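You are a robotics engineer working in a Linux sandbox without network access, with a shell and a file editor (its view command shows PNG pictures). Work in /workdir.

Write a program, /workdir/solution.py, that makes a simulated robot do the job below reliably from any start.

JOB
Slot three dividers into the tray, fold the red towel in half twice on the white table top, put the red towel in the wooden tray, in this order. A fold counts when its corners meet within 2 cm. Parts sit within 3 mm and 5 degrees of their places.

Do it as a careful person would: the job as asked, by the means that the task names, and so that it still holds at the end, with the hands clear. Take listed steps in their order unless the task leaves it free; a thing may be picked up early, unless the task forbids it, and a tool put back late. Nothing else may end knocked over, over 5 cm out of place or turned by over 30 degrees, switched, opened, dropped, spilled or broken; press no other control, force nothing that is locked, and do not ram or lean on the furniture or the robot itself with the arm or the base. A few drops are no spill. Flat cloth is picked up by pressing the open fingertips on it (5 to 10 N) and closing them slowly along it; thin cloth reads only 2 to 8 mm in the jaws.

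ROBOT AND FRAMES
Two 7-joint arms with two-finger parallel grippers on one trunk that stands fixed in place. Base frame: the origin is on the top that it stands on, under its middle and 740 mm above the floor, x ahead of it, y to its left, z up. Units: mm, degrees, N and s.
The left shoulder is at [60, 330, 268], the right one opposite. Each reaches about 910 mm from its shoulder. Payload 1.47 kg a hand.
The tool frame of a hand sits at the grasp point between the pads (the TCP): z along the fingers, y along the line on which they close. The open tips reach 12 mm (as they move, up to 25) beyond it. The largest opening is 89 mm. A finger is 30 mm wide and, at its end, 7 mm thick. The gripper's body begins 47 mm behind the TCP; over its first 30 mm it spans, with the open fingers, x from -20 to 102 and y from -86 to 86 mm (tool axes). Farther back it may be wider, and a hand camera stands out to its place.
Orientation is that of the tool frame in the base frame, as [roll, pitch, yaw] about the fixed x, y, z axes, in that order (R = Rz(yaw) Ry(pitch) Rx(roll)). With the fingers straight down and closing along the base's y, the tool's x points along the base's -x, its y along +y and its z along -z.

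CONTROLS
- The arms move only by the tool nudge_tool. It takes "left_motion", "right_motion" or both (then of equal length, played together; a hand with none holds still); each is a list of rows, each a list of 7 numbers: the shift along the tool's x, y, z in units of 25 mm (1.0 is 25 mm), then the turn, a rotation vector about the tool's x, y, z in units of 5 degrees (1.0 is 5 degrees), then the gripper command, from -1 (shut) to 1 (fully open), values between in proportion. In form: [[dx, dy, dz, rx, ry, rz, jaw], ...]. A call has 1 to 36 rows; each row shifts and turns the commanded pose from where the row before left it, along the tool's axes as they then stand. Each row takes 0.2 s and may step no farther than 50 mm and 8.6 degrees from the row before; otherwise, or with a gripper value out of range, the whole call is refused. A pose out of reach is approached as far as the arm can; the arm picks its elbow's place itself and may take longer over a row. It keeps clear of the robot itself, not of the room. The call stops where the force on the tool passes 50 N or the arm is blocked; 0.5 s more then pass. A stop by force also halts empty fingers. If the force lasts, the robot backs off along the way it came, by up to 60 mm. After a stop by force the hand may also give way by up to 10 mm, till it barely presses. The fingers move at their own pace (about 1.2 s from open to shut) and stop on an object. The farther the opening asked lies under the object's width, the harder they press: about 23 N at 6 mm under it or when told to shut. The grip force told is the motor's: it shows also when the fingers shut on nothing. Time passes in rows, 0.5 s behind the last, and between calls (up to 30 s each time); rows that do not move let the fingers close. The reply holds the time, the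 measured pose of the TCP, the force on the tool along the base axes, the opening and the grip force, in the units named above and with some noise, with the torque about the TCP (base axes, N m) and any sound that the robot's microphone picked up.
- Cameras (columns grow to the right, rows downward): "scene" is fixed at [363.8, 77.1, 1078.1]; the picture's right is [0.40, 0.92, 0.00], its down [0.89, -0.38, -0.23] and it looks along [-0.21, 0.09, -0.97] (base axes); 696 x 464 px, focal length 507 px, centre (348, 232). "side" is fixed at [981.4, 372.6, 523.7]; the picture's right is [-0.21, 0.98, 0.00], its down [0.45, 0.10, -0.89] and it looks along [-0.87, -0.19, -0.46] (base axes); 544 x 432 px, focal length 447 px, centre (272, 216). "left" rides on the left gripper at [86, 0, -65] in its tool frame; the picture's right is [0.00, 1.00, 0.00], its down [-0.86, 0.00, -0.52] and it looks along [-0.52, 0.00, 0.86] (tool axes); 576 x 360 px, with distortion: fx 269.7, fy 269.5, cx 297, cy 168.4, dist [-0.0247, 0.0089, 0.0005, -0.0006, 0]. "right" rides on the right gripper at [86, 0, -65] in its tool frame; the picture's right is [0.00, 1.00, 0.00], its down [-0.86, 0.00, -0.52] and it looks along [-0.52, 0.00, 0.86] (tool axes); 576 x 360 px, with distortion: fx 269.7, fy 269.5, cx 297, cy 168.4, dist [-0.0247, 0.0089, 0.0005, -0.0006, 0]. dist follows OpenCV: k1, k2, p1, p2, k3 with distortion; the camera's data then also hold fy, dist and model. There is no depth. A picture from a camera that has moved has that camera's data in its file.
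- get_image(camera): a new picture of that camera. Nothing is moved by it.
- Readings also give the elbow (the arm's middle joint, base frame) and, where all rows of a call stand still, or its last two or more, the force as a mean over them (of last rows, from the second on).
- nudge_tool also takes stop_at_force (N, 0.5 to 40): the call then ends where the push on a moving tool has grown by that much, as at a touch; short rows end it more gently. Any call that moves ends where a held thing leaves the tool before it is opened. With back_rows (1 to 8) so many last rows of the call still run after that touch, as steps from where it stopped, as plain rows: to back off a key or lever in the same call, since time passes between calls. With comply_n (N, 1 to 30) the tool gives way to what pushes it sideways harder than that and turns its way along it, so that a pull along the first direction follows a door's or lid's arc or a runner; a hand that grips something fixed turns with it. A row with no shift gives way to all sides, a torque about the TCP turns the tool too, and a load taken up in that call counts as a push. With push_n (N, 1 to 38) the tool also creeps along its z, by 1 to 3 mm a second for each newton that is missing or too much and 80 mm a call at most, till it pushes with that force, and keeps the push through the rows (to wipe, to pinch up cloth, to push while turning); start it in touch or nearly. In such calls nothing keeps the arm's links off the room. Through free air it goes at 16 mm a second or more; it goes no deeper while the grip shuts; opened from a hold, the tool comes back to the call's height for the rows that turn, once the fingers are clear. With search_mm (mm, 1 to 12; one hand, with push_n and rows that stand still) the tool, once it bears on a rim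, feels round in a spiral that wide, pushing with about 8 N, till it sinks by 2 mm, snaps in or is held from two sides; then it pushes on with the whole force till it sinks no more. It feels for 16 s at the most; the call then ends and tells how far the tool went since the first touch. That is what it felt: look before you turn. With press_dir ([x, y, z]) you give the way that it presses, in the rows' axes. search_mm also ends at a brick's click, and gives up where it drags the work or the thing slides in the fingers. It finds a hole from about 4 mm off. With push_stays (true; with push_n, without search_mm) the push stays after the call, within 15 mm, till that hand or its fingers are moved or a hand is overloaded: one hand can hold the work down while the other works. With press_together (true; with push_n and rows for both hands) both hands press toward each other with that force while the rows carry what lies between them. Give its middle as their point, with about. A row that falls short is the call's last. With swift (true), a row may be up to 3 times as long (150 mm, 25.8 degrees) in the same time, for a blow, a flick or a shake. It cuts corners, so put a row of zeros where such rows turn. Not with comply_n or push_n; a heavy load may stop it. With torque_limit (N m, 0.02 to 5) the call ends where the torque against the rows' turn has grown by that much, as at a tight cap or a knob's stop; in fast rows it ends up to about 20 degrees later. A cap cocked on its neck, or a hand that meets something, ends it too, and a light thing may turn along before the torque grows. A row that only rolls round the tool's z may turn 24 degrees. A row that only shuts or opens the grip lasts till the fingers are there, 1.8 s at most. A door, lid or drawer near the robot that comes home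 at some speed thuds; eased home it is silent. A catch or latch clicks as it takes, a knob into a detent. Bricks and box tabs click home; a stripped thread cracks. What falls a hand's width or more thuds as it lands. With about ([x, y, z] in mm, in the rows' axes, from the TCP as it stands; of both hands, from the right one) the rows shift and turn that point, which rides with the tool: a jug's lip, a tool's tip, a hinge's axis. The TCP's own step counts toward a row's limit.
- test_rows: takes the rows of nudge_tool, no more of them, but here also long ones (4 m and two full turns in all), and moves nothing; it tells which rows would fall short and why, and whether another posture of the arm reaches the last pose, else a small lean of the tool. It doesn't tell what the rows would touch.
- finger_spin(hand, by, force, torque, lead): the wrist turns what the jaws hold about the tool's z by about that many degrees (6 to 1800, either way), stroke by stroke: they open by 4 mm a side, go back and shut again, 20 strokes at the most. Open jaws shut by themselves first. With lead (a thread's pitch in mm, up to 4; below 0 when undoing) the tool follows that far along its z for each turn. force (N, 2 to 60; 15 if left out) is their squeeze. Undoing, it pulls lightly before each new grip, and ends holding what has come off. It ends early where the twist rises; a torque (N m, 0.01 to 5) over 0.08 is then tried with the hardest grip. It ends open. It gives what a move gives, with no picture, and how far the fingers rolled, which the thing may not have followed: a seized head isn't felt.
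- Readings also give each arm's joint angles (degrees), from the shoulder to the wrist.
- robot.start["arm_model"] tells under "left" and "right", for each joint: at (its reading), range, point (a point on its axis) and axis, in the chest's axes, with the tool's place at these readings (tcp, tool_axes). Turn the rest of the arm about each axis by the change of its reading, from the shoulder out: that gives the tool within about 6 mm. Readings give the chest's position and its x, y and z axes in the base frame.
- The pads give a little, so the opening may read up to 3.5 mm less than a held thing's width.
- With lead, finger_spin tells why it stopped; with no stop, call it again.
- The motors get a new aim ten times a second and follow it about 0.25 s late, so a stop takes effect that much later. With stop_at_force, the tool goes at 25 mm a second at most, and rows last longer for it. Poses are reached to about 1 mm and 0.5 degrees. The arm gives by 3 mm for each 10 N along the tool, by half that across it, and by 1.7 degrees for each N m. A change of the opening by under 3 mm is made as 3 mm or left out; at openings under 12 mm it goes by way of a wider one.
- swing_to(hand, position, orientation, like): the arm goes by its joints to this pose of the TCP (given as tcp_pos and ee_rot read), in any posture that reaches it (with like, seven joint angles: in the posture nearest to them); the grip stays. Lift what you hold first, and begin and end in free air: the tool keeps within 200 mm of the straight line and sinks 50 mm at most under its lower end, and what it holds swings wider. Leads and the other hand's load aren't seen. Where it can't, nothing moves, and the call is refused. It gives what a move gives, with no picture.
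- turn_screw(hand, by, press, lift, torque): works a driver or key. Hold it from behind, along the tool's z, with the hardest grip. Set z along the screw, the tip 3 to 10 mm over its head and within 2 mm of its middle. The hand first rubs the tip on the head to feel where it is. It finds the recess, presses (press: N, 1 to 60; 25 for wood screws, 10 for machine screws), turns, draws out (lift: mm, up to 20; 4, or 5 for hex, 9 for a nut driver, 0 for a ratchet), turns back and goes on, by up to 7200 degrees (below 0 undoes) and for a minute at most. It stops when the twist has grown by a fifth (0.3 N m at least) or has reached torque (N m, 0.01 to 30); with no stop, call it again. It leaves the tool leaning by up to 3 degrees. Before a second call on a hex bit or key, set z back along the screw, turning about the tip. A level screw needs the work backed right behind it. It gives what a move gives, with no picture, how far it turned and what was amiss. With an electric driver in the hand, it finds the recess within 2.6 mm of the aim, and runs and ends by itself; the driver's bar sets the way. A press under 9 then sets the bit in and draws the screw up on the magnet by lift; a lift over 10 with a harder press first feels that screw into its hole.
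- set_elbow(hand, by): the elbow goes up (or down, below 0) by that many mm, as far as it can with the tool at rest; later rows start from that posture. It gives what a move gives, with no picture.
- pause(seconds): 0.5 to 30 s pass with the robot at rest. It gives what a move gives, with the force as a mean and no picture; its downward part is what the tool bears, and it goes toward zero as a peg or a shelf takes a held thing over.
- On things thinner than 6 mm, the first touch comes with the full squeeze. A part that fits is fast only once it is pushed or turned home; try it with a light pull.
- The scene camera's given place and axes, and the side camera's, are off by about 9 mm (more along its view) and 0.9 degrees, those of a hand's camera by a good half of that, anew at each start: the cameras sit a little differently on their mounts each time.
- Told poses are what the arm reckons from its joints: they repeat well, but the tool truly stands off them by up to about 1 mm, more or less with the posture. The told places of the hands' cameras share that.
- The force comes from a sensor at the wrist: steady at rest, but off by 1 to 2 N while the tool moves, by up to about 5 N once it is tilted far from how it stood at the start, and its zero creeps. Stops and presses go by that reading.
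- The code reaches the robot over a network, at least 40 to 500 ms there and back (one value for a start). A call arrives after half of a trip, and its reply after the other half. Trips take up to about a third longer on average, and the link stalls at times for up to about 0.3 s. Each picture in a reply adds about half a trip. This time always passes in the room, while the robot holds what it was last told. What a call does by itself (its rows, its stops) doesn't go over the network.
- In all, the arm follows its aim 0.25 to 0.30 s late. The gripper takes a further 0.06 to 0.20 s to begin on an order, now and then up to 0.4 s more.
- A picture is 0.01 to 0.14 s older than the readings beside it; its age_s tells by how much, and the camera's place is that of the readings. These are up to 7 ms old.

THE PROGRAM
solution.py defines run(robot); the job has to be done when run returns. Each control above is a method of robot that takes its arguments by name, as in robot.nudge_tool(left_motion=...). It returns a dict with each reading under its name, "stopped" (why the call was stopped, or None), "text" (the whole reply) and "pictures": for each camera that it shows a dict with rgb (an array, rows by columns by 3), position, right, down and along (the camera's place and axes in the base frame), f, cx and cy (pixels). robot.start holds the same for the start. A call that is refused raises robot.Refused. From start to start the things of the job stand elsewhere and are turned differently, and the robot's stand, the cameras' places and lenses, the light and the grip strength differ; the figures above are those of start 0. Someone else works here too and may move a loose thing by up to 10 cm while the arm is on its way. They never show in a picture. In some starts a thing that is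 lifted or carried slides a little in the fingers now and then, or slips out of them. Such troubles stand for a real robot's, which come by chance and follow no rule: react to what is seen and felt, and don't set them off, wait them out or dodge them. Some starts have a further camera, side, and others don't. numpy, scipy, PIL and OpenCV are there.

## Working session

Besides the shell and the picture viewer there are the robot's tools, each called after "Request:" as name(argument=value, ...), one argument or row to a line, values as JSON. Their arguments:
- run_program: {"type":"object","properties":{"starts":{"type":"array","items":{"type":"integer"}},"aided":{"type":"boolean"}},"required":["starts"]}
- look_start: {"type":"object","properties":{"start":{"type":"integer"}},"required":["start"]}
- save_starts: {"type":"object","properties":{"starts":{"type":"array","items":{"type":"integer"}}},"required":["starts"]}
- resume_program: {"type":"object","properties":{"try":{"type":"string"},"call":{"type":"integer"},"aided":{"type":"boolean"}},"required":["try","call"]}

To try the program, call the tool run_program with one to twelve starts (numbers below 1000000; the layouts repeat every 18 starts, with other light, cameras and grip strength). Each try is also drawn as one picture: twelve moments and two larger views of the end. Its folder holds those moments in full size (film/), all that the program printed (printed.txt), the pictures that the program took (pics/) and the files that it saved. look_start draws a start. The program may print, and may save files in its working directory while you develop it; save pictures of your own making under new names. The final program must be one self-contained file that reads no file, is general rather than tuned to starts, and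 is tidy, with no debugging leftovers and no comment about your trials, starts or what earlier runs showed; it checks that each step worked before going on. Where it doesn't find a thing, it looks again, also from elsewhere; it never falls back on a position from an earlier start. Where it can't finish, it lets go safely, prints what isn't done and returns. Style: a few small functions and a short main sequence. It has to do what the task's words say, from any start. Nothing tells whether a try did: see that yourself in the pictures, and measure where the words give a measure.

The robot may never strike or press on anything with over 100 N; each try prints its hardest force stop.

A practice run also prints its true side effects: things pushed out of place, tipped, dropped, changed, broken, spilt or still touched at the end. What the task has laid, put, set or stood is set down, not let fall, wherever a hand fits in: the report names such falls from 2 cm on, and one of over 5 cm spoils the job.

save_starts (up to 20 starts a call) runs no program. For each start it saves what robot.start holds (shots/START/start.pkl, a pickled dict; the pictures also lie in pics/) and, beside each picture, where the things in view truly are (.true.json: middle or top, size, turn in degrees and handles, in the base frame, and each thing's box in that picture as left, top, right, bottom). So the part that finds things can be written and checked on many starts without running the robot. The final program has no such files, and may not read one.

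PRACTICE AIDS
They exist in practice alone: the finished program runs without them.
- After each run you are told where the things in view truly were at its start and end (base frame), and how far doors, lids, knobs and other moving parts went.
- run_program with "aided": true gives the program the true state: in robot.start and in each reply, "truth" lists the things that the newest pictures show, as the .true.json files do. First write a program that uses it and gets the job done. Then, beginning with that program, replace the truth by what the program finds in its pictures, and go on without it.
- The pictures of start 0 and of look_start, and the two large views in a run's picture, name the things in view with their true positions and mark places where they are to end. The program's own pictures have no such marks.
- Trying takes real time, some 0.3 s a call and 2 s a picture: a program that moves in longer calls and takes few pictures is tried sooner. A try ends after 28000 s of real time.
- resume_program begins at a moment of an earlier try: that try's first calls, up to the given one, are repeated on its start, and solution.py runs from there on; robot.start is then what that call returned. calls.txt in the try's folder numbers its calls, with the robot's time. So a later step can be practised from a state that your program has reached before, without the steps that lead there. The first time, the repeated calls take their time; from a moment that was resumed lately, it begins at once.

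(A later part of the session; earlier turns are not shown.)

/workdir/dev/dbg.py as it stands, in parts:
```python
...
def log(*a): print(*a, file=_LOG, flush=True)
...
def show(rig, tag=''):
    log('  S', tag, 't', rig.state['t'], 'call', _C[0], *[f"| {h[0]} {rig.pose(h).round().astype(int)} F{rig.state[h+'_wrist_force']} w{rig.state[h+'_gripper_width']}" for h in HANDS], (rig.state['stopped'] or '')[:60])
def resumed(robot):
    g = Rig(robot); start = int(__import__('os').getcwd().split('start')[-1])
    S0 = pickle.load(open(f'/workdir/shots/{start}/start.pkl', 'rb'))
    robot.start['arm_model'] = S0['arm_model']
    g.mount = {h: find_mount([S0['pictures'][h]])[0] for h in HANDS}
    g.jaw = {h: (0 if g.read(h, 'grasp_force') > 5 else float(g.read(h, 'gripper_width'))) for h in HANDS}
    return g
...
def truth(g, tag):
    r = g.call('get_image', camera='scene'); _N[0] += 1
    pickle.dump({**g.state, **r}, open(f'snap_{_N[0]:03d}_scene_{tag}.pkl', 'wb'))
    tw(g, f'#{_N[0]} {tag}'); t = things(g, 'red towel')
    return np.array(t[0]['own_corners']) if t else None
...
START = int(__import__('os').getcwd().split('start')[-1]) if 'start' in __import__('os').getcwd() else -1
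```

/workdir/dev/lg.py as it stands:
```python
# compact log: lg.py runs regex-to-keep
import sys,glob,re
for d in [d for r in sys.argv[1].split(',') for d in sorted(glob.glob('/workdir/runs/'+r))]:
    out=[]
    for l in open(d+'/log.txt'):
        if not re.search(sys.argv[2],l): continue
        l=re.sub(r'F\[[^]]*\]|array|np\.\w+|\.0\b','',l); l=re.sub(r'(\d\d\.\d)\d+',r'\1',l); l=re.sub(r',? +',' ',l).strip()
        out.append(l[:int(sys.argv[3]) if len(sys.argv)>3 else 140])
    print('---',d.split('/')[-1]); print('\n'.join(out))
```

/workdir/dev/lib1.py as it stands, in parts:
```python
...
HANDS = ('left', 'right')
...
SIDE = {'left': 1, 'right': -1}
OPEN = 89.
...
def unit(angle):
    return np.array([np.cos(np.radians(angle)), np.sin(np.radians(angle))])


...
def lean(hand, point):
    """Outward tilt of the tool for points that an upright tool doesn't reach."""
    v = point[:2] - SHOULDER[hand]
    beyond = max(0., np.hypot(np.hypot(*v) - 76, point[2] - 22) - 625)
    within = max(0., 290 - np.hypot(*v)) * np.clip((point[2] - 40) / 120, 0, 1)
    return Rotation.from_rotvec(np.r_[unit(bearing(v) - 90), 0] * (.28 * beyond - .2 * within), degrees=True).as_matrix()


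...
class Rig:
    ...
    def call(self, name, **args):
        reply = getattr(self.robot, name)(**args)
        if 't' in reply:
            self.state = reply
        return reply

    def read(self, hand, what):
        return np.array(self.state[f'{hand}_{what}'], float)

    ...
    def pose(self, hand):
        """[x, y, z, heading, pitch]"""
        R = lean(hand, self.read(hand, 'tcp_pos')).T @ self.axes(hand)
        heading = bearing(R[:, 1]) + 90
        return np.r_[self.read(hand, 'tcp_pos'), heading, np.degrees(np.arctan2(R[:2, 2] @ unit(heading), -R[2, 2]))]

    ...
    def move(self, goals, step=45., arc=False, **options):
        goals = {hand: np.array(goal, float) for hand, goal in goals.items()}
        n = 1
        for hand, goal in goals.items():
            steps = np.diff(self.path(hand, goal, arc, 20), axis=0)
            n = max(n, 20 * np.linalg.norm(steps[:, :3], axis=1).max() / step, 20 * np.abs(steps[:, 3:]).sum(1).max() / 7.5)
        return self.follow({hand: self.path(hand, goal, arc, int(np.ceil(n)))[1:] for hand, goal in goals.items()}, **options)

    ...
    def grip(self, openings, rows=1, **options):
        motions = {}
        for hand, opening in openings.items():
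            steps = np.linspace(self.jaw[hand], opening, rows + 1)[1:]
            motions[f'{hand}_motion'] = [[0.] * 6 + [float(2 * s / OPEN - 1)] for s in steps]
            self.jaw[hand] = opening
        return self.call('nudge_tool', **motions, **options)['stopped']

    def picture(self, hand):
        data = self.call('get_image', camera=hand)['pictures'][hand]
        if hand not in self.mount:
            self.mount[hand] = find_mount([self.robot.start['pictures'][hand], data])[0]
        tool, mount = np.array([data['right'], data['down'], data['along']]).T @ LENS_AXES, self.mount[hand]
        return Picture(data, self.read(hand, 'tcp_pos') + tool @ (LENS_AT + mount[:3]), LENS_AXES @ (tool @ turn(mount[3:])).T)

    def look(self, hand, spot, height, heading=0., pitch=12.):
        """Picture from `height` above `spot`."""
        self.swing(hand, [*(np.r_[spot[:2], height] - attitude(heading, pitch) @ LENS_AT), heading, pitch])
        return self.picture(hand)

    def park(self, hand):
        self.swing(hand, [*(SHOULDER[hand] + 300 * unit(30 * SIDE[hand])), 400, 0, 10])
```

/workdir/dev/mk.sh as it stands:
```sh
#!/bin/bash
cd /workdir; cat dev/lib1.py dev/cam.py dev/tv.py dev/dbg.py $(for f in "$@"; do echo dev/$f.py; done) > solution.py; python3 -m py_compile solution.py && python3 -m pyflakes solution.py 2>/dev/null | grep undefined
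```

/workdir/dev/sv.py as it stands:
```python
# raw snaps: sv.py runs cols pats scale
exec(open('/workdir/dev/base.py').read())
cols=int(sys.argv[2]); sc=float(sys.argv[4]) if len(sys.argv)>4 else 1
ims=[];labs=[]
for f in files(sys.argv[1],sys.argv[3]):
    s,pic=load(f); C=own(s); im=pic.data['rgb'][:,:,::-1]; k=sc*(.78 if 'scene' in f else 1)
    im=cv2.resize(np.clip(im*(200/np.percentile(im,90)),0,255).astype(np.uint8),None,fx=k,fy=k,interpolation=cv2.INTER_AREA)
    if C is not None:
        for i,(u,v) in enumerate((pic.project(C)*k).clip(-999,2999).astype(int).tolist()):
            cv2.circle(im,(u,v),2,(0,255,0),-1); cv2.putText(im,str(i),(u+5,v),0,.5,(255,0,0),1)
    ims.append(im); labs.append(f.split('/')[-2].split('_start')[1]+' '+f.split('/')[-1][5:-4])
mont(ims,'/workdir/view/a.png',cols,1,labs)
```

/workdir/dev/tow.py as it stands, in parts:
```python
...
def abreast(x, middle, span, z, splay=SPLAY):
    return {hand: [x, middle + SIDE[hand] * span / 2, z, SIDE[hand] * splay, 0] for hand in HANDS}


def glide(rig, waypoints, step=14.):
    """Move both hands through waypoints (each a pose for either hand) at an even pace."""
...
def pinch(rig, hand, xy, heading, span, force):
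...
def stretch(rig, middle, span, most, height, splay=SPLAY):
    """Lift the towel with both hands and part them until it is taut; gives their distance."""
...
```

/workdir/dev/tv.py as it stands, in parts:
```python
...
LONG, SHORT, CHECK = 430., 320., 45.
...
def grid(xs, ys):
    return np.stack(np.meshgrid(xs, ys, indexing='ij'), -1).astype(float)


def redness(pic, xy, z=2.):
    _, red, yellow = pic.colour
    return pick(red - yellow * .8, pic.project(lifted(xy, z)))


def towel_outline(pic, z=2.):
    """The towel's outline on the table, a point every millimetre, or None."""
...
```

View /workdir/view/a.png

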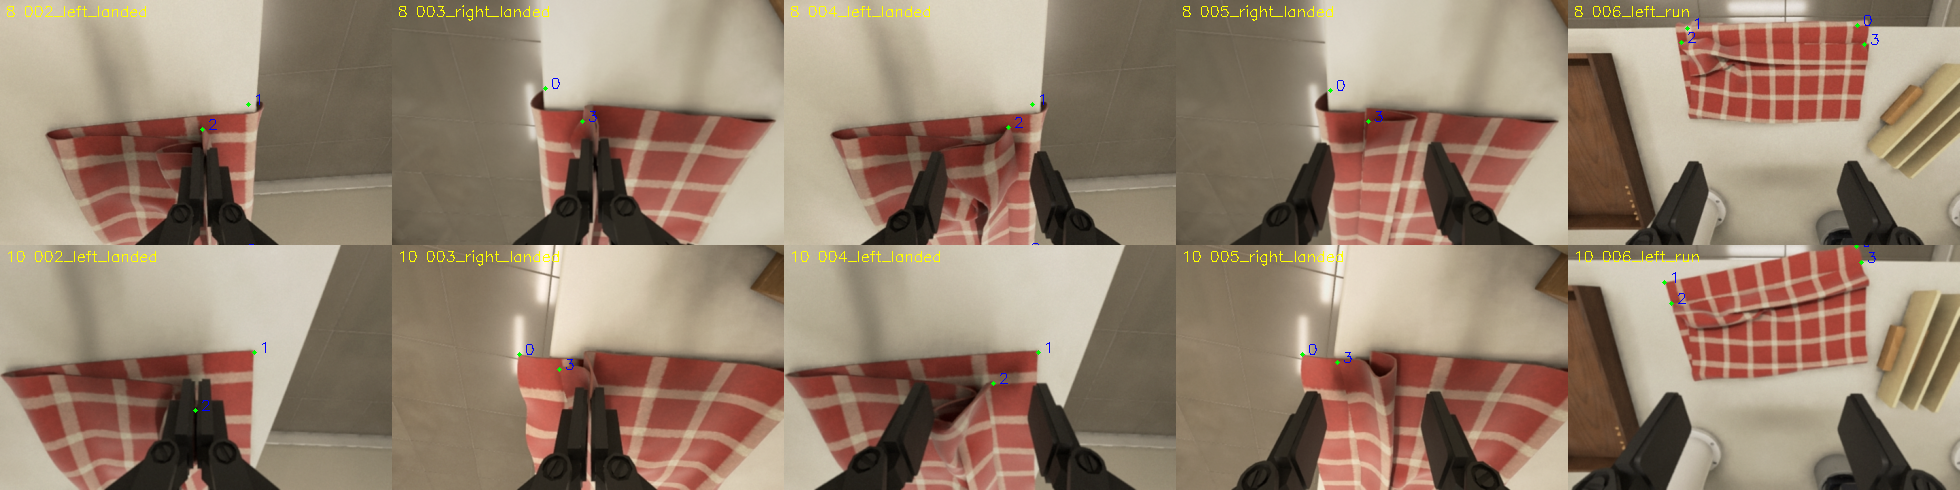

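```bash
cd /workdir && python3 - <<'E'
s=open('dev/lib1.py').read()
s=s.replace("within = max(0., 290 - np.hypot(*v)) * np.clip((point[2] - 40) / 120, 0, 1)","within = max(0., np.interp(point[2], [40, 160], [215, 290]) - np.hypot(*v))")
open('dev/lib1.py','w').write(s)
E
cat >> dev/tv.py <<'E'


def stripe_at_edge(pic, guess, outward):
    """Where the stripe nearest to `guess` meets the towel's edge, and the bearing out of that edge; or None."""
    outline = towel_outline(pic)
    if outline is None:
        return None
    way = (outline - guess) @ unit(outward + np.array([0, 90]))
    near = (np.abs(way[:, 1]) < 40) & (np.abs(way[:, 0]) < 70)
    if near.sum() < 50:
        return None
    slope, offset = np.polyfit(way[near, 1], way[near, 0], 1)
    point, outward = guess + offset * unit(outward), outward - np.degrees(np.arctan(slope))
    s = np.arange(-45, 45.)
    profile = np.nanmean(redness(pic, point + grid(np.arange(-40, -5, 3), s) @ unit(outward + np.array([0, 90])).T), 0)
    wave = np.mean((np.mean(profile) - profile) * np.exp(2j * np.pi * s / CHECK)) / np.mean(profile)
    return point + np.angle(wave) / 2 / np.pi * CHECK * unit(outward + 90), outward, abs(wave)
E
cat > dev/x9.py <<'E'
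@guarded
def run(robot):
    rig = resumed(robot); side = (1 if START % 18 in (0, 3, 8, 9, 10, 13, 17) else -1); middle = 150 * side
    near, far = HANDS[::side]
    span = rig.pose('left')[1] - rig.pose('right')[1]
    rig.move(abreast(555, middle, span, 455, 85), step=15); rig.call('pause', seconds=2.)
    glide(rig, [abreast(x, middle, span, z, 80) for x, z in ((335, 325), (270, 210), (190, 80))]); show(rig, 'half')
    C = truth(rig, 'half'); C = C[np.argsort(-C[:, 0])[:2]]; C = C[np.argsort(-C[:, 1])]
    rig.grip({hand: OPEN for hand in HANDS})
    rig.move(abreast(280, middle, 420, 260, 45))
    S = {}
    for hand, c in zip(HANDS, C):
        guess = np.array([c[0] + max(0, -c[2] - 7) - 215, c[1]])
        pic = rig.look(hand, guess + [0, 30 * SIDE[hand]], 240, 90 * SIDE[hand], 15)
        S[hand] = stripe_at_edge(pic, guess, 90 * SIDE[hand]); log('stripe', guess, S[hand])
    for hand in HANDS:
        point, out, _ = S[hand]
        pinch(rig, hand, point - 22 * unit(out) + [4, 0], out, 46, 8)
    span = stretch(rig, middle, 260, 300, 270, 85); truth(rig, 'double')
    rig.move(abreast(520, middle, span, 250, 85), step=15); rig.call('pause', seconds=2.); truth(rig, 'double')
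    glide(rig, [abreast(x, middle, span, z, 85) for x, z in ((300, 130), (225, 40))]); show(rig, 'laid')
    for hand in HANDS: rig.picture(hand, 'landed')
    rig.grip({hand: 60 for hand in HANDS})
    rig.move(abreast(280, middle, 420, 260, 45))
    rig.park(far); rig.grip({near: OPEN}); rig.look(near, [420, middle], 330)
E
dev/mk.sh tow x9
```

```text
(no output)
```

Request:
resume_program(
  try="runs/033_start8",
  call=128,
  aided=true,
)

```text
start 8: the program ran to its end; ended at 315 s after 41 calls; force stops 0; side effects: none; picture: runs/040_start8/film.png
truly, at the start (base frame, mm): tray divider middle [262.0, -159.0, 30.0], turned 145.0 degrees; tray divider middle [284.0, -126.0, 30.0], turned 145.0 degrees; tray divider middle [307.0, -93.0, 30.0], turned 145.0 degrees; red towel middle [210.0, 162.0, 20.0], its own corners [[270.0, 258.0, 1.0], [165.0, 260.0, 3.0], [83.0, 53.0, 1.0], [297.0, 104.0, 1.0]], 28% lying open; white table top top [100.0, 200.0, 0.0], turned 90.0 degrees; wooden tray top [274.0, 550.0, 6.0], turned 90.0 degrees; wooden tray middle [222.0, 550.0, 20.0], turned 90.0 degrees; slotted block middle [284.0, -126.0, 11.0], turned 145.0 degrees
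truly, at the end (base frame, mm): tray divider middle [262.0, -159.0, 30.0], turned 145.0 degrees; tray divider middle [284.0, -126.0, 30.0], turned 145.0 degrees; tray divider middle [307.0, -93.0, 30.0], turned 145.0 degrees; red towel middle [312.0, 154.0, 2.0], its own corners [[415.0, -11.0, 2.0], [416.0, 312.0, 1.0], [414.0, 321.0, 1.0], [415.0, -6.0, 1.0]], 51% lying open; white table top top [100.0, 200.0, 0.0], turned 90.0 degrees; wooden tray top [274.0, 550.0, 6.0], turned 90.0 degrees; slotted block middle [284.0, -126.0, 11.0], turned 145.0 degrees
```

```bash
cd /workdir; python3 dev/lg.py '040*' '.' 125; python3 dev/sv.py '040*' 4 'landed,run,double' 0.8
```

```text
--- 040_start8
S half t 242.9 call 4 | l [189 288 82 80 0] w2 | r [189 13 80 -80 0] w2.5
T #1 half t 242.9 call 5 ([[449 -10 -51] [445 305 -44] [180 316 51] [190 -2 41]] 0.67 72)
T #2 run t 249.4 call 9 ([[449 -10 -51] [444 305 -45] [192 320 2] [191 10 11]] 0.71 37)
stripe [267. 305.] (([280.2 314.7]) 90.5 0.2287928096498509)
T #3 run t 251.7 call 11 ([[449 -10 -51] [444 305 -45] [192 320 2] [191 10 11]] 0.71 37)
stripe [278. -10.] (([282.3 -9. ]) -89.9 0.2394178345334676)
S pinched t 268.2 call 16 | l [282 293 42 90 0] w2.8 | r [278 26 155 -90 15] w88.8
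S pinched t 284.6 call 21 | l [282 293 42 90 0] w2.8 | r [285 11 41 270 0] w2.8
stretch 290 [0.3 0.2 0.2 0.2 1.2]
S taut t 291.6 call 27 | l [350 295 271 85 0] w2.8 | r [350 5 270 -85 0] w2.8
T #4 double t 291.6 call 28 ([[351 -11 47] [344 310 49] [335 318 47] [335 5 53]] 0.06 263)
T #5 double t 297.4 call 31 ([[520 -12 26] [517 309 28] [507 318 27] [503 5 33]] 0.08 243)
S laid t 303.6 call 32 | l [226 292 40 85 0] w2.8 | r [223 10 42 -85 0] w2.8
T #6 landed t 303.6 call 33 ([[415 -11 2] [416 312 1] [414 321 1] [415 -6 1]] 0.49 32)
T #7 landed t 303.6 call 34 ([[415 -11 2] [416 312 1] [414 321 1] [415 -6 1]] 0.49 32)
T #8 run t 314.9 call 41 ([[415 -11 2] [416 312 1] [414 321 1] [415 -6 1]] 0.51 9)
```

```bash
cd /workdir; ls; ls dev; ls runs | tail -20; cat dev/mk.sh; wc -l dev/*.py
```

```text
__pycache__
dev
pics
runs
shots
solution.py
start0
view
base.py
cam.py
dbg.py
e1.py
e10.py
e11.py
e12.py
e13.py
e14.py
e15.py
e2.py
e3.py
e4.py
e5.py
e6.py
e7.py
e8.py
e9.py
geo.py
l7.py
last.sh
lg.py
lib0.py
lib1.py
mk.sh
mont.py
mounts.pkl
ov.py
ov2.py
sv.py
t1.py
t2.py
t3.py
t4.py
t5.py
t6.py
t7.py
t8.py
t9.py
tc.py
tow.py
tow0.py
tow1.py
tv.py
tv_old.py
var.json
vis0.py
vis1.py
x1.py
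x2.py
x3.py
x4.py
x5.py
x6.py
x7.py
x8.py
x9.py
033_start10
033_start12
033_start2
033_start5
033_start8
033_start9
034_start8
035_start8
036_start12
037_start0
037_start1
037_start13
037_start2
037_start3
037_start5
037_start7
037_start8
038_start8
039_start10
040_start8
#!/bin/bash
cd /workdir; cat dev/lib1.py dev/cam.py dev/tv.py dev/dbg.py $(for f in "$@"; do echo dev/$f.py; done) > solution.py; python3 -m py_compile solution.py && python3 -m pyflakes solution.py 2>/dev/null | grep undefined
    26 dev/base.py
   137 dev/cam.py
    53 dev/dbg.py
    15 dev/e1.py
    69 dev/e10.py
    24 dev/e11.py
    20 dev/e12.py
    16 dev/e13.py
    13 dev/e14.py
    16 dev/e15.py
    14 dev/e2.py
    23 dev/e3.py
    20 dev/e4.py
    14 dev/e5.py
    30 dev/e6.py
    21 dev/e7.py
    56 dev/e8.py
    14 dev/e9.py
    23 dev/geo.py
     8 dev/l7.py
     9 dev/lg.py
    63 dev/lib0.py
   155 dev/lib1.py
    16 dev/mont.py
    14 dev/ov.py
    17 dev/ov2.py
    12 dev/sv.py
    16 dev/t1.py
    69 dev/t2.py
    43 dev/t3.py
    23 dev/t4.py
    14 dev/t5.py
    31 dev/t6.py
    16 dev/t7.py
     9 dev/t8.py
    13 dev/t9.py
    21 dev/tc.py
   246 dev/tow.py
   110 dev/tow0.py
   270 dev/tow1.py
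   120 dev/tv.py
    88 dev/tv_old.py
    72 dev/vis0.py
    86 dev/vis1.py
    25 dev/x1.py
    19 dev/x2.py
    23 dev/x3.py
    46 dev/x4.py
    14 dev/x5.py
    27 dev/x6.py
     7 dev/x7.py
     9 dev/x8.py
    25 dev/x9.py
  2340 total
```

```bash
cd /workdir; cat dev/lib1.py dev/cam.py
```

```text
from collections import namedtuple
from functools import cached_property
from itertools import product

import numpy as np
import cv2
from scipy.ndimage import gaussian_filter1d, map_coordinates, minimum_filter1d
from scipy.optimize import least_squares
from scipy.spatial.transform import Rotation

HANDS = ('left', 'right')
SHOULDER = {'left': np.array([60., 330.]), 'right': np.array([60., -330.])}
OTHER = {'left': 'right', 'right': 'left'}
SIDE = {'left': 1, 'right': -1}
OPEN = 89.


def wrap(angle, period=360.):
    return (angle + period / 2) % period - period / 2


def bearing(v):
    return np.degrees(np.arctan2(v[1], v[0]))


def unit(angle):
    return np.array([np.cos(np.radians(angle)), np.sin(np.radians(angle))])


def attitude(heading, pitch=0.):
    """Tool axes: fingers down, camera side toward `heading`, fingers swung to that side by `pitch`."""
    return Rotation.from_euler('ZXY', [heading, 180, pitch], degrees=True).as_matrix()


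def lean(hand, point):
    """Outward tilt of the tool for points that an upright tool doesn't reach."""
    v = point[:2] - SHOULDER[hand]
    beyond = max(0., np.hypot(np.hypot(*v) - 76, point[2] - 22) - 625)
    within = max(0., np.interp(point[2], [40, 160], [215, 290]) - np.hypot(*v))
    return Rotation.from_rotvec(np.r_[unit(bearing(v) - 90), 0] * (.28 * beyond - .2 * within), degrees=True).as_matrix()


def tool_axes(hand, pose):
    return lean(hand, pose) @ attitude(*pose[3:])


class Rig:
    def __init__(self, robot):
        self.robot, self.state = robot, robot.start
        self.jaw = {hand: OPEN for hand in HANDS}
        self.mount = {}

    def call(self, name, **args):
        reply = getattr(self.robot, name)(**args)
        if 't' in reply:
            self.state = reply
        return reply

    def read(self, hand, what):
        return np.array(self.state[f'{hand}_{what}'], float)

    def axes(self, hand):
        return Rotation.from_euler('xyz', self.read(hand, 'ee_rot'), degrees=True).as_matrix()

    def pose(self, hand):
        """[x, y, z, heading, pitch]"""
        R = lean(hand, self.read(hand, 'tcp_pos')).T @ self.axes(hand)
        heading = bearing(R[:, 1]) + 90
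        return np.r_[self.read(hand, 'tcp_pos'), heading, np.degrees(np.arctan2(R[:2, 2] @ unit(heading), -R[2, 2]))]

    def polar(self, hand, pose):
        v = pose[:2] - SHOULDER[hand]
        return np.array([np.hypot(*v), bearing(v), pose[2], wrap(pose[3] - bearing(v)), pose[4]])

    def path(self, hand, goal, arc, n):
        a, b = self.polar(hand, self.pose(hand)), self.polar(hand, goal)
        s = np.linspace(0, 1, n + 1)[:, None]
        q = a + (b - a) * s
        xy = SHOULDER[hand] + q[:, :1] * unit(q[:, 1]).T if arc else self.pose(hand)[:2] * (1 - s) + goal[:2] * s
        return np.c_[xy, q[:, 2], q[:, 1] + q[:, 3], q[:, 4]]

    def follow(self, paths, **options):
        """Run the hands through lists of poses, in step."""
        frames = {hand: [(self.read(hand, 'tcp_pos'), self.axes(hand))] + [(pose[:3], tool_axes(hand, pose)) for pose in path]
                  for hand, path in paths.items()}
        legs = [[(q - p, R, Rotation.from_matrix(R.T @ Q).as_rotvec(degrees=True)) for (p, R), (q, Q) in zip(f, f[1:])]
                for f in frames.values()]
        rows = []
        for leg in zip(*legs):
            n = int(max(max(np.linalg.norm(shift) / 49, np.linalg.norm(spin) / 8.4) for shift, _, spin in leg)) + 1
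            rows += [[np.r_[shift @ R @ turn(spin * i / n) / 25 / n, spin / 5 / n, 2 * self.jaw[hand] / OPEN - 1].tolist()
                      for hand, (shift, R, spin) in zip(paths, leg)] for i in range(n)]
        for i in range(0, len(rows), 36):
            motions = {f'{hand}_motion': list(motion) for hand, motion in zip(paths, zip(*rows[i:i + 36]))}
            stopped = self.call('nudge_tool', **motions, **options)['stopped']
            if stopped:
                return stopped

    def move(self, goals, step=45., arc=False, **options):
        goals = {hand: np.array(goal, float) for hand, goal in goals.items()}
        n = 1
        for hand, goal in goals.items():
            steps = np.diff(self.path(hand, goal, arc, 20), axis=0)
            n = max(n, 20 * np.linalg.norm(steps[:, :3], axis=1).max() / step, 20 * np.abs(steps[:, 3:]).sum(1).max() / 7.5)
        return self.follow({hand: self.path(hand, goal, arc, int(np.ceil(n)))[1:] for hand, goal in goals.items()}, **options)

    def posture(self, hand, pose):
        """Joint angles for a pose, with the elbow in the upright plane through the shoulder."""
        model = self.robot.start['arm_model'][hand]
        points, axes = np.array(model['point']), np.array(model['axis'])
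        target = pose[:3] - self.robot.start['chest position']

        def miss(free):
            turns = Rotation.from_rotvec(axes * (np.insert(free, 2, 0) - model['at'])[:, None], degrees=True).as_matrix()
            p, R = np.array(model['tcp']), np.array(model['tool_axes']).T
            for point, turn in zip(points[::-1], turns[::-1]):
                p, R = point + turn @ (p - point), turn @ R
            return np.r_[p - target, 100 * (R - tool_axes(hand, pose)).ravel()]

        sign = -axes[0, 2]
        _, azimuth, _, twist, _ = self.polar(hand, pose)
        return np.insert(least_squares(miss, [-sign * azimuth, -10, 130, 0, 60, sign * twist]).x, 2, 0)

    def swing(self, hand, goal):
        goal = np.array(goal, float)
        sweep = abs(self.polar(hand, goal)[1] - self.polar(hand, self.pose(hand))[1])
        for pose in self.path(hand, goal, True, int(sweep // 70) + 1)[1:]:
            angles = Rotation.from_matrix(tool_axes(hand, pose)).as_euler('xyz', degrees=True)
            stopped = self.call('swing_to', hand=hand, position=pose[:3].tolist(), orientation=angles.tolist(),
                                like=self.posture(hand, pose).tolist())['stopped']
            if stopped:
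                return stopped

    def grip(self, openings, rows=1, **options):
        motions = {}
        for hand, opening in openings.items():
            steps = np.linspace(self.jaw[hand], opening, rows + 1)[1:]
            motions[f'{hand}_motion'] = [[0.] * 6 + [float(2 * s / OPEN - 1)] for s in steps]
            self.jaw[hand] = opening
        return self.call('nudge_tool', **motions, **options)['stopped']

    def picture(self, hand):
        data = self.call('get_image', camera=hand)['pictures'][hand]
        if hand not in self.mount:
            self.mount[hand] = find_mount([self.robot.start['pictures'][hand], data])[0]
        tool, mount = np.array([data['right'], data['down'], data['along']]).T @ LENS_AXES, self.mount[hand]
        return Picture(data, self.read(hand, 'tcp_pos') + tool @ (LENS_AT + mount[:3]), LENS_AXES @ (tool @ turn(mount[3:])).T)

    def look(self, hand, spot, height, heading=0., pitch=12.):
        """Picture from `height` above `spot`."""
        self.swing(hand, [*(np.r_[spot[:2], height] - attitude(heading, pitch) @ LENS_AT), heading, pitch])
        return self.picture(hand)

    def park(self, hand):
        self.swing(hand, [*(SHOULDER[hand] + 300 * unit(30 * SIDE[hand])), 400, 0, 10])


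# ---------------------------------------------------------------- cameras
LENS_AT = np.array([86., 0., -64.5])
LENS_AXES = np.array([[0., 1., 0.], [-.856, 0., -.517], [-.517, 0., .856]])
FINGER = np.array([[[-12.6, 43.67, -20], [-12.6, 43.67, 6]], [[-10, 43.73, 11.2], [10, 43.55, 10.92]],
                   [[16.8, 46.9, 10.5], [16.8, 48.9, 10.55]], [[17.5, 50.3, 7], [17.5, 50.3, 0]],
                   [[10, 56.8, -9], [10, 56.9, -18]]])       # outline of an open finger as its camera sees it


def turn(rotvec):
    return Rotation.from_rotvec(rotvec, degrees=True).as_matrix()


class Picture:
    def __init__(self, data, position, axes):
        self.data, self.position, self.axes = data, position, axes

    @cached_property
    def gray(self):
        return cv2.GaussianBlur(self.data['rgb'].astype(np.float32).mean(2), (0, 0), .6)

    @cached_property
    def colour(self):
        """Per pixel: log brightness, redness and yellowness, all zero on the white table."""
        L = np.log(cv2.GaussianBlur(self.data['rgb'].astype(np.float32), (0, 0), .7) + 4)
        light, red, yellow = L.mean(2), L[..., 0] - L[..., 1], L[..., 1] - L[..., 2]
        white = light > np.percentile(light, 80)
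        return [c - np.median(c[white]) for c in (light, red, yellow)]

    def project(self, points):
        d = self.data
        Y = (points - self.position) @ self.axes.T
        x, y = (Y[..., i] / np.maximum(Y[..., 2], 1e-3) for i in (0, 1))
        k1, k2, p1, p2, _ = d['dist']
        r2 = np.minimum(x * x + y * y, 4)
        g = 1 + r2 * (k1 + r2 * k2)
        return np.stack([d['f'] * (x * g + 2 * p1 * x * y + p2 * (r2 + 2 * x * x)) + d['cx'],
                         d['fy'] * (y * g + p1 * (r2 + 2 * y * y) + 2 * p2 * x * y) + d['cy']], -1)

    def rays(self, pixels):
        d = self.data
        K = np.array([[d['f'], 0, d['cx']], [0, d['fy'], d['cy']], [0, 0, 1]])
        flat = cv2.undistortPoints(np.array(pixels, float).reshape(-1, 1, 2), K, np.array(d['dist'], float))[:, 0]
        rays = np.c_[flat, np.ones(len(flat))] @ self.axes
        return rays / np.linalg.norm(rays, axis=1, keepdims=True)

    def hit(self, pixels, z):
        """Points at height z that these pixels show."""
        rays = self.rays(pixels)
        return self.position + rays * ((z - self.position[2]) / rays[:, 2:])


def meeting(origins, rays):
    """The point nearest to some rays, and its mean distance from them."""
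    across = [np.eye(3) - np.outer(ray, ray) for ray in rays]
    point = np.linalg.solve(sum(across), sum(A @ origin for A, origin in zip(across, origins)))
    return point, np.mean([np.linalg.norm(A @ (point - origin)) for A, origin in zip(across, origins)])


def pick(image, pixels):
    """Values of an image at pixel places; NaN outside of it."""
    flat = pixels.reshape(-1, 2).T[::-1]
    return map_coordinates(image, flat, order=1, cval=np.nan).reshape(pixels.shape[:-1])


def along(segments, spacing):
    """Points on line segments, and for each a point a little farther on."""
    points = [(a + (b - a) * s, a + (b - a) * (s + .001)) for a, b in segments
              for n in [int(np.linalg.norm(b - a) / spacing) + 2] for s in (np.arange(n) + .5) / n]
    return np.array(points).transpose(1, 0, 2)


def normals(pixels, onward):
    t = onward - pixels
    return t[:, ::-1] * [1, -1] / np.linalg.norm(t, axis=1, keepdims=True)


def steepest(image, pixels, normal, reach):
    """Places near `pixels` where the image rises most steeply along `normal`, and that slope."""
    s = np.arange(-reach - .5, reach + .6, .25)
    profile = pick(image, pixels[:, None] + normal[:, None] * s[:, None])
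    slope = gaussian_filter1d(np.nan_to_num(np.gradient(profile, .25, axis=1)), 2.5, axis=1)
    k, i = slope[:, 1:-1].argmax(1) + 1, np.arange(len(pixels))
    a, b, c = slope[i, k - 1], slope[i, k], slope[i, k + 1]
    offset = s[k] + .25 * np.clip((a - c) / np.minimum(2 * (a - 2 * b + c), -1e-9), -1, 1)
    return pixels + normal * offset[:, None], b * np.isfinite(profile).all(1)


def fit_edges(views, guess, reaches, prior, least):
    """Fit parameters so that model edges lie on rising edges of images; gives them and the share of edge found.

    `views` lists (image, model); model(q) gives pixels on the edges and pixels a little farther on, clockwise.
    """
    q = np.array(guess, float)
    for reach in reaches:
        found = []
        for image, model in views:
            pixels, onward = model(q)
            normal = normals(pixels, onward)
            found.append((model, normal, *steepest(image, pixels, normal, reach)))

        def miss(p):
            return np.concatenate([((model(p)[0] - seen) * normal).sum(1) * (slope > least)
                                   for model, normal, seen, slope in found] + [(p - guess) * prior])

        fit = least_squares(miss, q, loss='cauchy', f_scale=reach / 6, diff_step=1e-5, max_nfev=30)
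        q = fit.x
    slopes = np.concatenate([f[3] for f in found])
    return q, np.sum((slopes > least) & (np.abs(fit.fun[:len(slopes)]) < .8)) / max(1, np.sum(slopes != 0))


def find_mount(shots):
    """Shift and turn of a hand camera on its mount, from pictures of its own open fingers."""
    outline = along(np.r_[FINGER, FINGER[:, ::-1] * [1, -1, 1]], 1.2)

    def model(m):
        return Picture(shots[0], LENS_AT + m[:3], LENS_AXES @ turn(m[3:]).T).project(outline)

    images = [Picture(shot, None, None).gray for shot in shots]
    light, normal = np.log(np.max(images, axis=0) + 5), normals(*model(np.zeros(6)))

    def contrast(m):
        pixels = model(m)[0]
        return np.nansum(np.minimum(pick(light, pixels + 4 * normal) - pick(light, pixels - 4 * normal), .4))

    shifts = product(range(-14, 15, 2), range(-14, 15, 2), range(-12, 13, 4))
    guess = max((np.r_[LENS_AXES.T @ shift, 0, 0, 0] for shift in shifts), key=contrast)
    return fit_edges([(image, model) for image in images], guess, (7, 4, 2.5), [0, 0, 0, .6, .6, .6], 3)


def box_outline(pic, centre, axes, size):
    """The edges of a box that bound it in a picture, clockwise, in the box's own axes."""
    corners = np.array(list(product((-.5, .5), repeat=3))) * size
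    Y = (centre + corners @ axes.T - pic.position) @ pic.axes.T
    hull = cv2.convexHull((Y[:, :2] / Y[:, 2:]).astype(np.float32), returnPoints=False)[:, 0]
    return np.stack([corners[hull], corners[np.roll(hull, -1)]], 1)
```

```bash
cd /workdir; cat dev/tv.py dev/dbg.py
```

```text
# ---------------------------------------------------------------- seeing the towel
LONG, SHORT, CHECK = 430., 320., 45.
MARGINS = ((39, 29), (39, 19), (29, 19), (29, 29))    # per corner: first stripe along its long and its short edge
Corner = namedtuple('Corner', 'point inward name hand flaw gap')


def lifted(xy, z):
    return np.concatenate([xy, np.full(np.shape(xy)[:-1] + (1,), z)], -1)


def grid(xs, ys):
    return np.stack(np.meshgrid(xs, ys, indexing='ij'), -1).astype(float)


def redness(pic, xy, z=2.):
    _, red, yellow = pic.colour
    return pick(red - yellow * .8, pic.project(lifted(xy, z)))


def towel_outline(pic, z=2.):
    """The towel's outline on the table, a point every millimetre, or None."""
    xy = grid(np.arange(-50, 650, 1.), np.arange(-560, 560, 1.))
    mask = (redness(pic, xy, z) > .42).astype(np.uint8)
    mask = cv2.morphologyEx(mask, cv2.MORPH_OPEN, np.ones((3, 3)))
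    mask = cv2.morphologyEx(mask, cv2.MORPH_CLOSE, cv2.getStructuringElement(cv2.MORPH_ELLIPSE, (23, 23)))
    contours = [c for c in cv2.findContours(mask, cv2.RETR_EXTERNAL, cv2.CHAIN_APPROX_NONE)[0] if cv2.contourArea(c) > 900]
    if not contours:
        return None
    contour = max(contours, key=cv2.contourArea)[:, 0]
    points = gaussian_filter1d(xy[contour[:, 1], contour[:, 0]], 1., axis=0, mode='wrap')
    way = np.r_[0, np.cumsum(np.linalg.norm(np.diff(points, axis=0), axis=1))]
    points = np.stack([np.interp(np.arange(way[-1]), way, c) for c in points.T], 1)
    return points[::int(np.sign(cv2.contourArea(points.astype(np.float32), True)))]


def tips(outline, arm=30):
    """The outline's sharp convex points, each with the bearing that leads inward."""
    behind, ahead = np.roll(outline, arm, 0) - outline, np.roll(outline, -arm, 0) - outline
    angle = (bearing(behind.T) - bearing(ahead.T)) % 360
    sharp = (angle == minimum_filter1d(angle, arm + 5, mode='wrap')) & (angle < 135)
    return zip(outline[sharp], (bearing(ahead.T) + angle / 2)[sharp])


def plaid(s, first):
    """Redness at distance s inside an edge whose first stripe lies at `first`."""
    return (.25 + .75 * np.clip((np.abs(wrap(s - first, CHECK)) - 5.2) / 4 + .5, 0, 1)) * np.clip(s / 3 + .5, 0, 1)


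def corners(pic, outline):
    """Each tip of the outline matched with the towel's corners, best first; `flaw` is under 1 for a true one."""
    s, wide = np.arange(-14, 72., 2), np.arange(-52, 86., 2)
    mask = np.float32((s[:, None] + s > 30) | (np.minimum(s[:, None], s) < -2))
    kinds = [(name, hand, np.float32(np.outer(plaid(s, margins[::way][0]), plaid(s, margins[::way][1]))))
             for name, margins in enumerate(MARGINS) for way, hand in ((1, 'left'), (-1, 'right'))]
    found = []
    for tip, inward in tips(outline):
        fits = []
        for angle in inward + np.arange(-26, 27, 2):
            ways = unit(angle + np.array([-45, 45])).T
            patch = np.nan_to_num(redness(pic, tip + grid(wide, wide) @ ways), nan=.6)
            patch = np.float32(np.clip(patch / max(.5, np.percentile(patch[30:, 30:], 80)), 0, 1))
            power = cv2.matchTemplate(patch ** 2, mask, cv2.TM_CCORR)
            for name, hand, pattern in kinds:
                errors = power - 2 * cv2.matchTemplate(patch, pattern * mask, cv2.TM_CCORR) + np.sum(pattern ** 2 * mask)
                error, _, at, _ = cv2.minMaxLoc(errors)
                fits.append((error, tip + (2 * np.array(at[::-1]) + wide[0] - s[0]) @ ways, angle, name, hand))
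        error, point, angle, name, hand = min(fits, key=lambda fit: fit[0])
        found.append(Corner(point, wrap(angle), name, hand if name != 3 else None, np.sqrt(error / mask.sum()) / .15,
                            np.linalg.norm(outline - point, axis=1).min()))
    return sorted(found, key=lambda corner: corner.flaw)


def red_mask(pic):
    """The largest red patch of a picture, with its pale stripes filled in."""
    _, red, yellow = pic.colour
    red = cv2.medianBlur(red - 1.2 * np.maximum(yellow, 0), 3)
    mask = cv2.morphologyEx(np.uint8(red > .13), cv2.MORPH_CLOSE, cv2.getStructuringElement(cv2.MORPH_ELLIPSE, (11, 11)))
    labels = cv2.connectedComponents(mask)[1]
    sizes = np.bincount(labels[red > .45], minlength=1)
    sizes[0] = 200
    return (labels == sizes.argmax()) & (mask > 0)


def hanging_tips(pic):
    """Rays to the lowest points of the towel, lowest first, in a picture that is upside down."""
    mask = red_mask(pic)
    rows = gaussian_filter1d(np.where(mask.any(0), mask.argmax(0), 360.), .7) + 1e-6 * np.arange(mask.shape[1])
    columns = np.flatnonzero((rows == minimum_filter1d(rows, 25)) & mask.any(0))
    pixels = sorted(((u, mask[:, u].argmax()) for u in columns), key=lambda pixel: pixel[1])[:4]
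    return pic.rays(pixels) if pixels else []


def lowest_tip(pics, axis):
    """The lowest tip of a towel that hangs about an upright axis, and how wide it looks in each picture; or None."""
    points = [meeting([pic.position for pic in pics], rays) for rays in product(*map(hanging_tips, pics))]
    points = [(tip[2] + 5 * miss, tip) for tip, miss in points if miss < 12 and np.linalg.norm(tip[:2] - axis) < 140]
    if not points:
        return None
    tip = min(points, key=lambda point: point[0])[1]
    across = np.arange(-45, 46.)[:, None]
    return tip, [np.nansum(pick(np.float32(red_mask(pic)), pic.project(tip + [0, 0, 25] + across * pic.axes[0]))) for pic in pics]


def stripe_at_edge(pic, guess, outward):
    """Where the stripe nearest to `guess` meets the towel's edge, and the bearing out of that edge; or None."""
    outline = towel_outline(pic)
    if outline is None:
        return None
    way = (outline - guess) @ unit(outward + np.array([0, 90]))
    near = (np.abs(way[:, 1]) < 40) & (np.abs(way[:, 0]) < 70)
    if near.sum() < 50:
        return None
    slope, offset = np.polyfit(way[near, 1], way[near, 0], 1)
    point, outward = guess + offset * unit(outward), outward - np.degrees(np.arctan(slope))
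    s = np.arange(-45, 45.)
    profile = np.nanmean(redness(pic, point + grid(np.arange(-40, -5, 3), s) @ unit(outward + np.array([0, 90])).T), 0)
    wave = np.mean((np.mean(profile) - profile) * np.exp(2j * np.pi * s / CHECK)) / np.mean(profile)
    return point + np.angle(wave) / 2 / np.pi * CHECK * unit(outward + 90), outward, abs(wave)


import pickle, json, time, sys
np.set_printoptions(precision=1, suppress=True, linewidth=200)
_LOG = open('log.txt', 'w'); _N = [0]; _C = [0]
np.set_printoptions(legacy='1.25')
def log(*a): print(*a, file=_LOG, flush=True)
def things(rig, name): return [t for t in getattr(rig, 'truth', []) if t['name'] == name]
def tw(rig, tag=''):
    t = things(rig, 'red towel')
    log('  T', tag, 't', rig.state['t'], 'call', _C[0], t and (np.array(t[0]['own_corners']).astype(int).tolist(), t[0]['lies_open'], t[0]['top_z']))
_picture = Rig.picture
def _saved(rig, hand, tag=None):
    pic = _picture(rig, hand); _N[0] += 1
    f = sys._getframe(1)
    while f.f_code.co_name in ('look', 'survey', '<dictcomp>', '<listcomp>'): f = f.f_back
    tag = tag or f.f_code.co_name.replace('_', '')
    pickle.dump({**rig.state, 'pictures': {hand: pic.data}, 'truth': getattr(rig, 'truth', []), 'place': (pic.position, pic.axes)}, open(f'snap_{_N[0]:03d}_{hand}_{tag}.pkl', 'wb'))
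    tw(rig, f'#{_N[0]} {tag}')
    return pic
Rig.picture = _saved
def show(rig, tag=''):
    log('  S', tag, 't', rig.state['t'], 'call', _C[0], *[f"| {h[0]} {rig.pose(h).round().astype(int)} F{rig.state[h+'_wrist_force']} w{rig.state[h+'_gripper_width']}" for h in HANDS], (rig.state['stopped'] or '')[:60])
def resumed(robot):
    g = Rig(robot); start = int(__import__('os').getcwd().split('start')[-1])
    S0 = pickle.load(open(f'/workdir/shots/{start}/start.pkl', 'rb'))
    robot.start['arm_model'] = S0['arm_model']
    g.mount = {h: find_mount([S0['pictures'][h]])[0] for h in HANDS}
    g.jaw = {h: (0 if g.read(h, 'grasp_force') > 5 else float(g.read(h, 'gripper_width'))) for h in HANDS}
    return g
_call = Rig.call
def _logged(self, name, **args):
    _C[0] += 1
    r = _call(self, name, **args)
    if 'truth' in r: self.truth = r['truth']
    for h in HANDS:
        if h + '_elbow' in r and r[h + '_elbow'][0] < -160: log('ELBOW', name, h, r[h + '_elbow'], [int(v) for v in r[h + '_joint angles']])
    if r.get('stopped') and 'as was asked' not in r['stopped']: log('STOP', r.get('t'), r['stopped'][:150])
    if 'fell short' in r.get('text', '') or 'falls short' in r.get('text', ''): log('SHORT', r.get('t'), r['text'][:200])
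    return r
Rig.call = _logged
def truth(g, tag):
    r = g.call('get_image', camera='scene'); _N[0] += 1
    pickle.dump({**g.state, **r}, open(f'snap_{_N[0]:03d}_scene_{tag}.pkl', 'wb'))
    tw(g, f'#{_N[0]} {tag}'); t = things(g, 'red towel')
    return np.array(t[0]['own_corners']) if t else None
def guarded(f):
    def run(robot):
        try: f(robot)
        except Exception:
            import traceback; log(traceback.format_exc()[-1500:]); print('crashed')
    return run
START = int(__import__('os').getcwd().split('start')[-1]) if 'start' in __import__('os').getcwd() else -1
```

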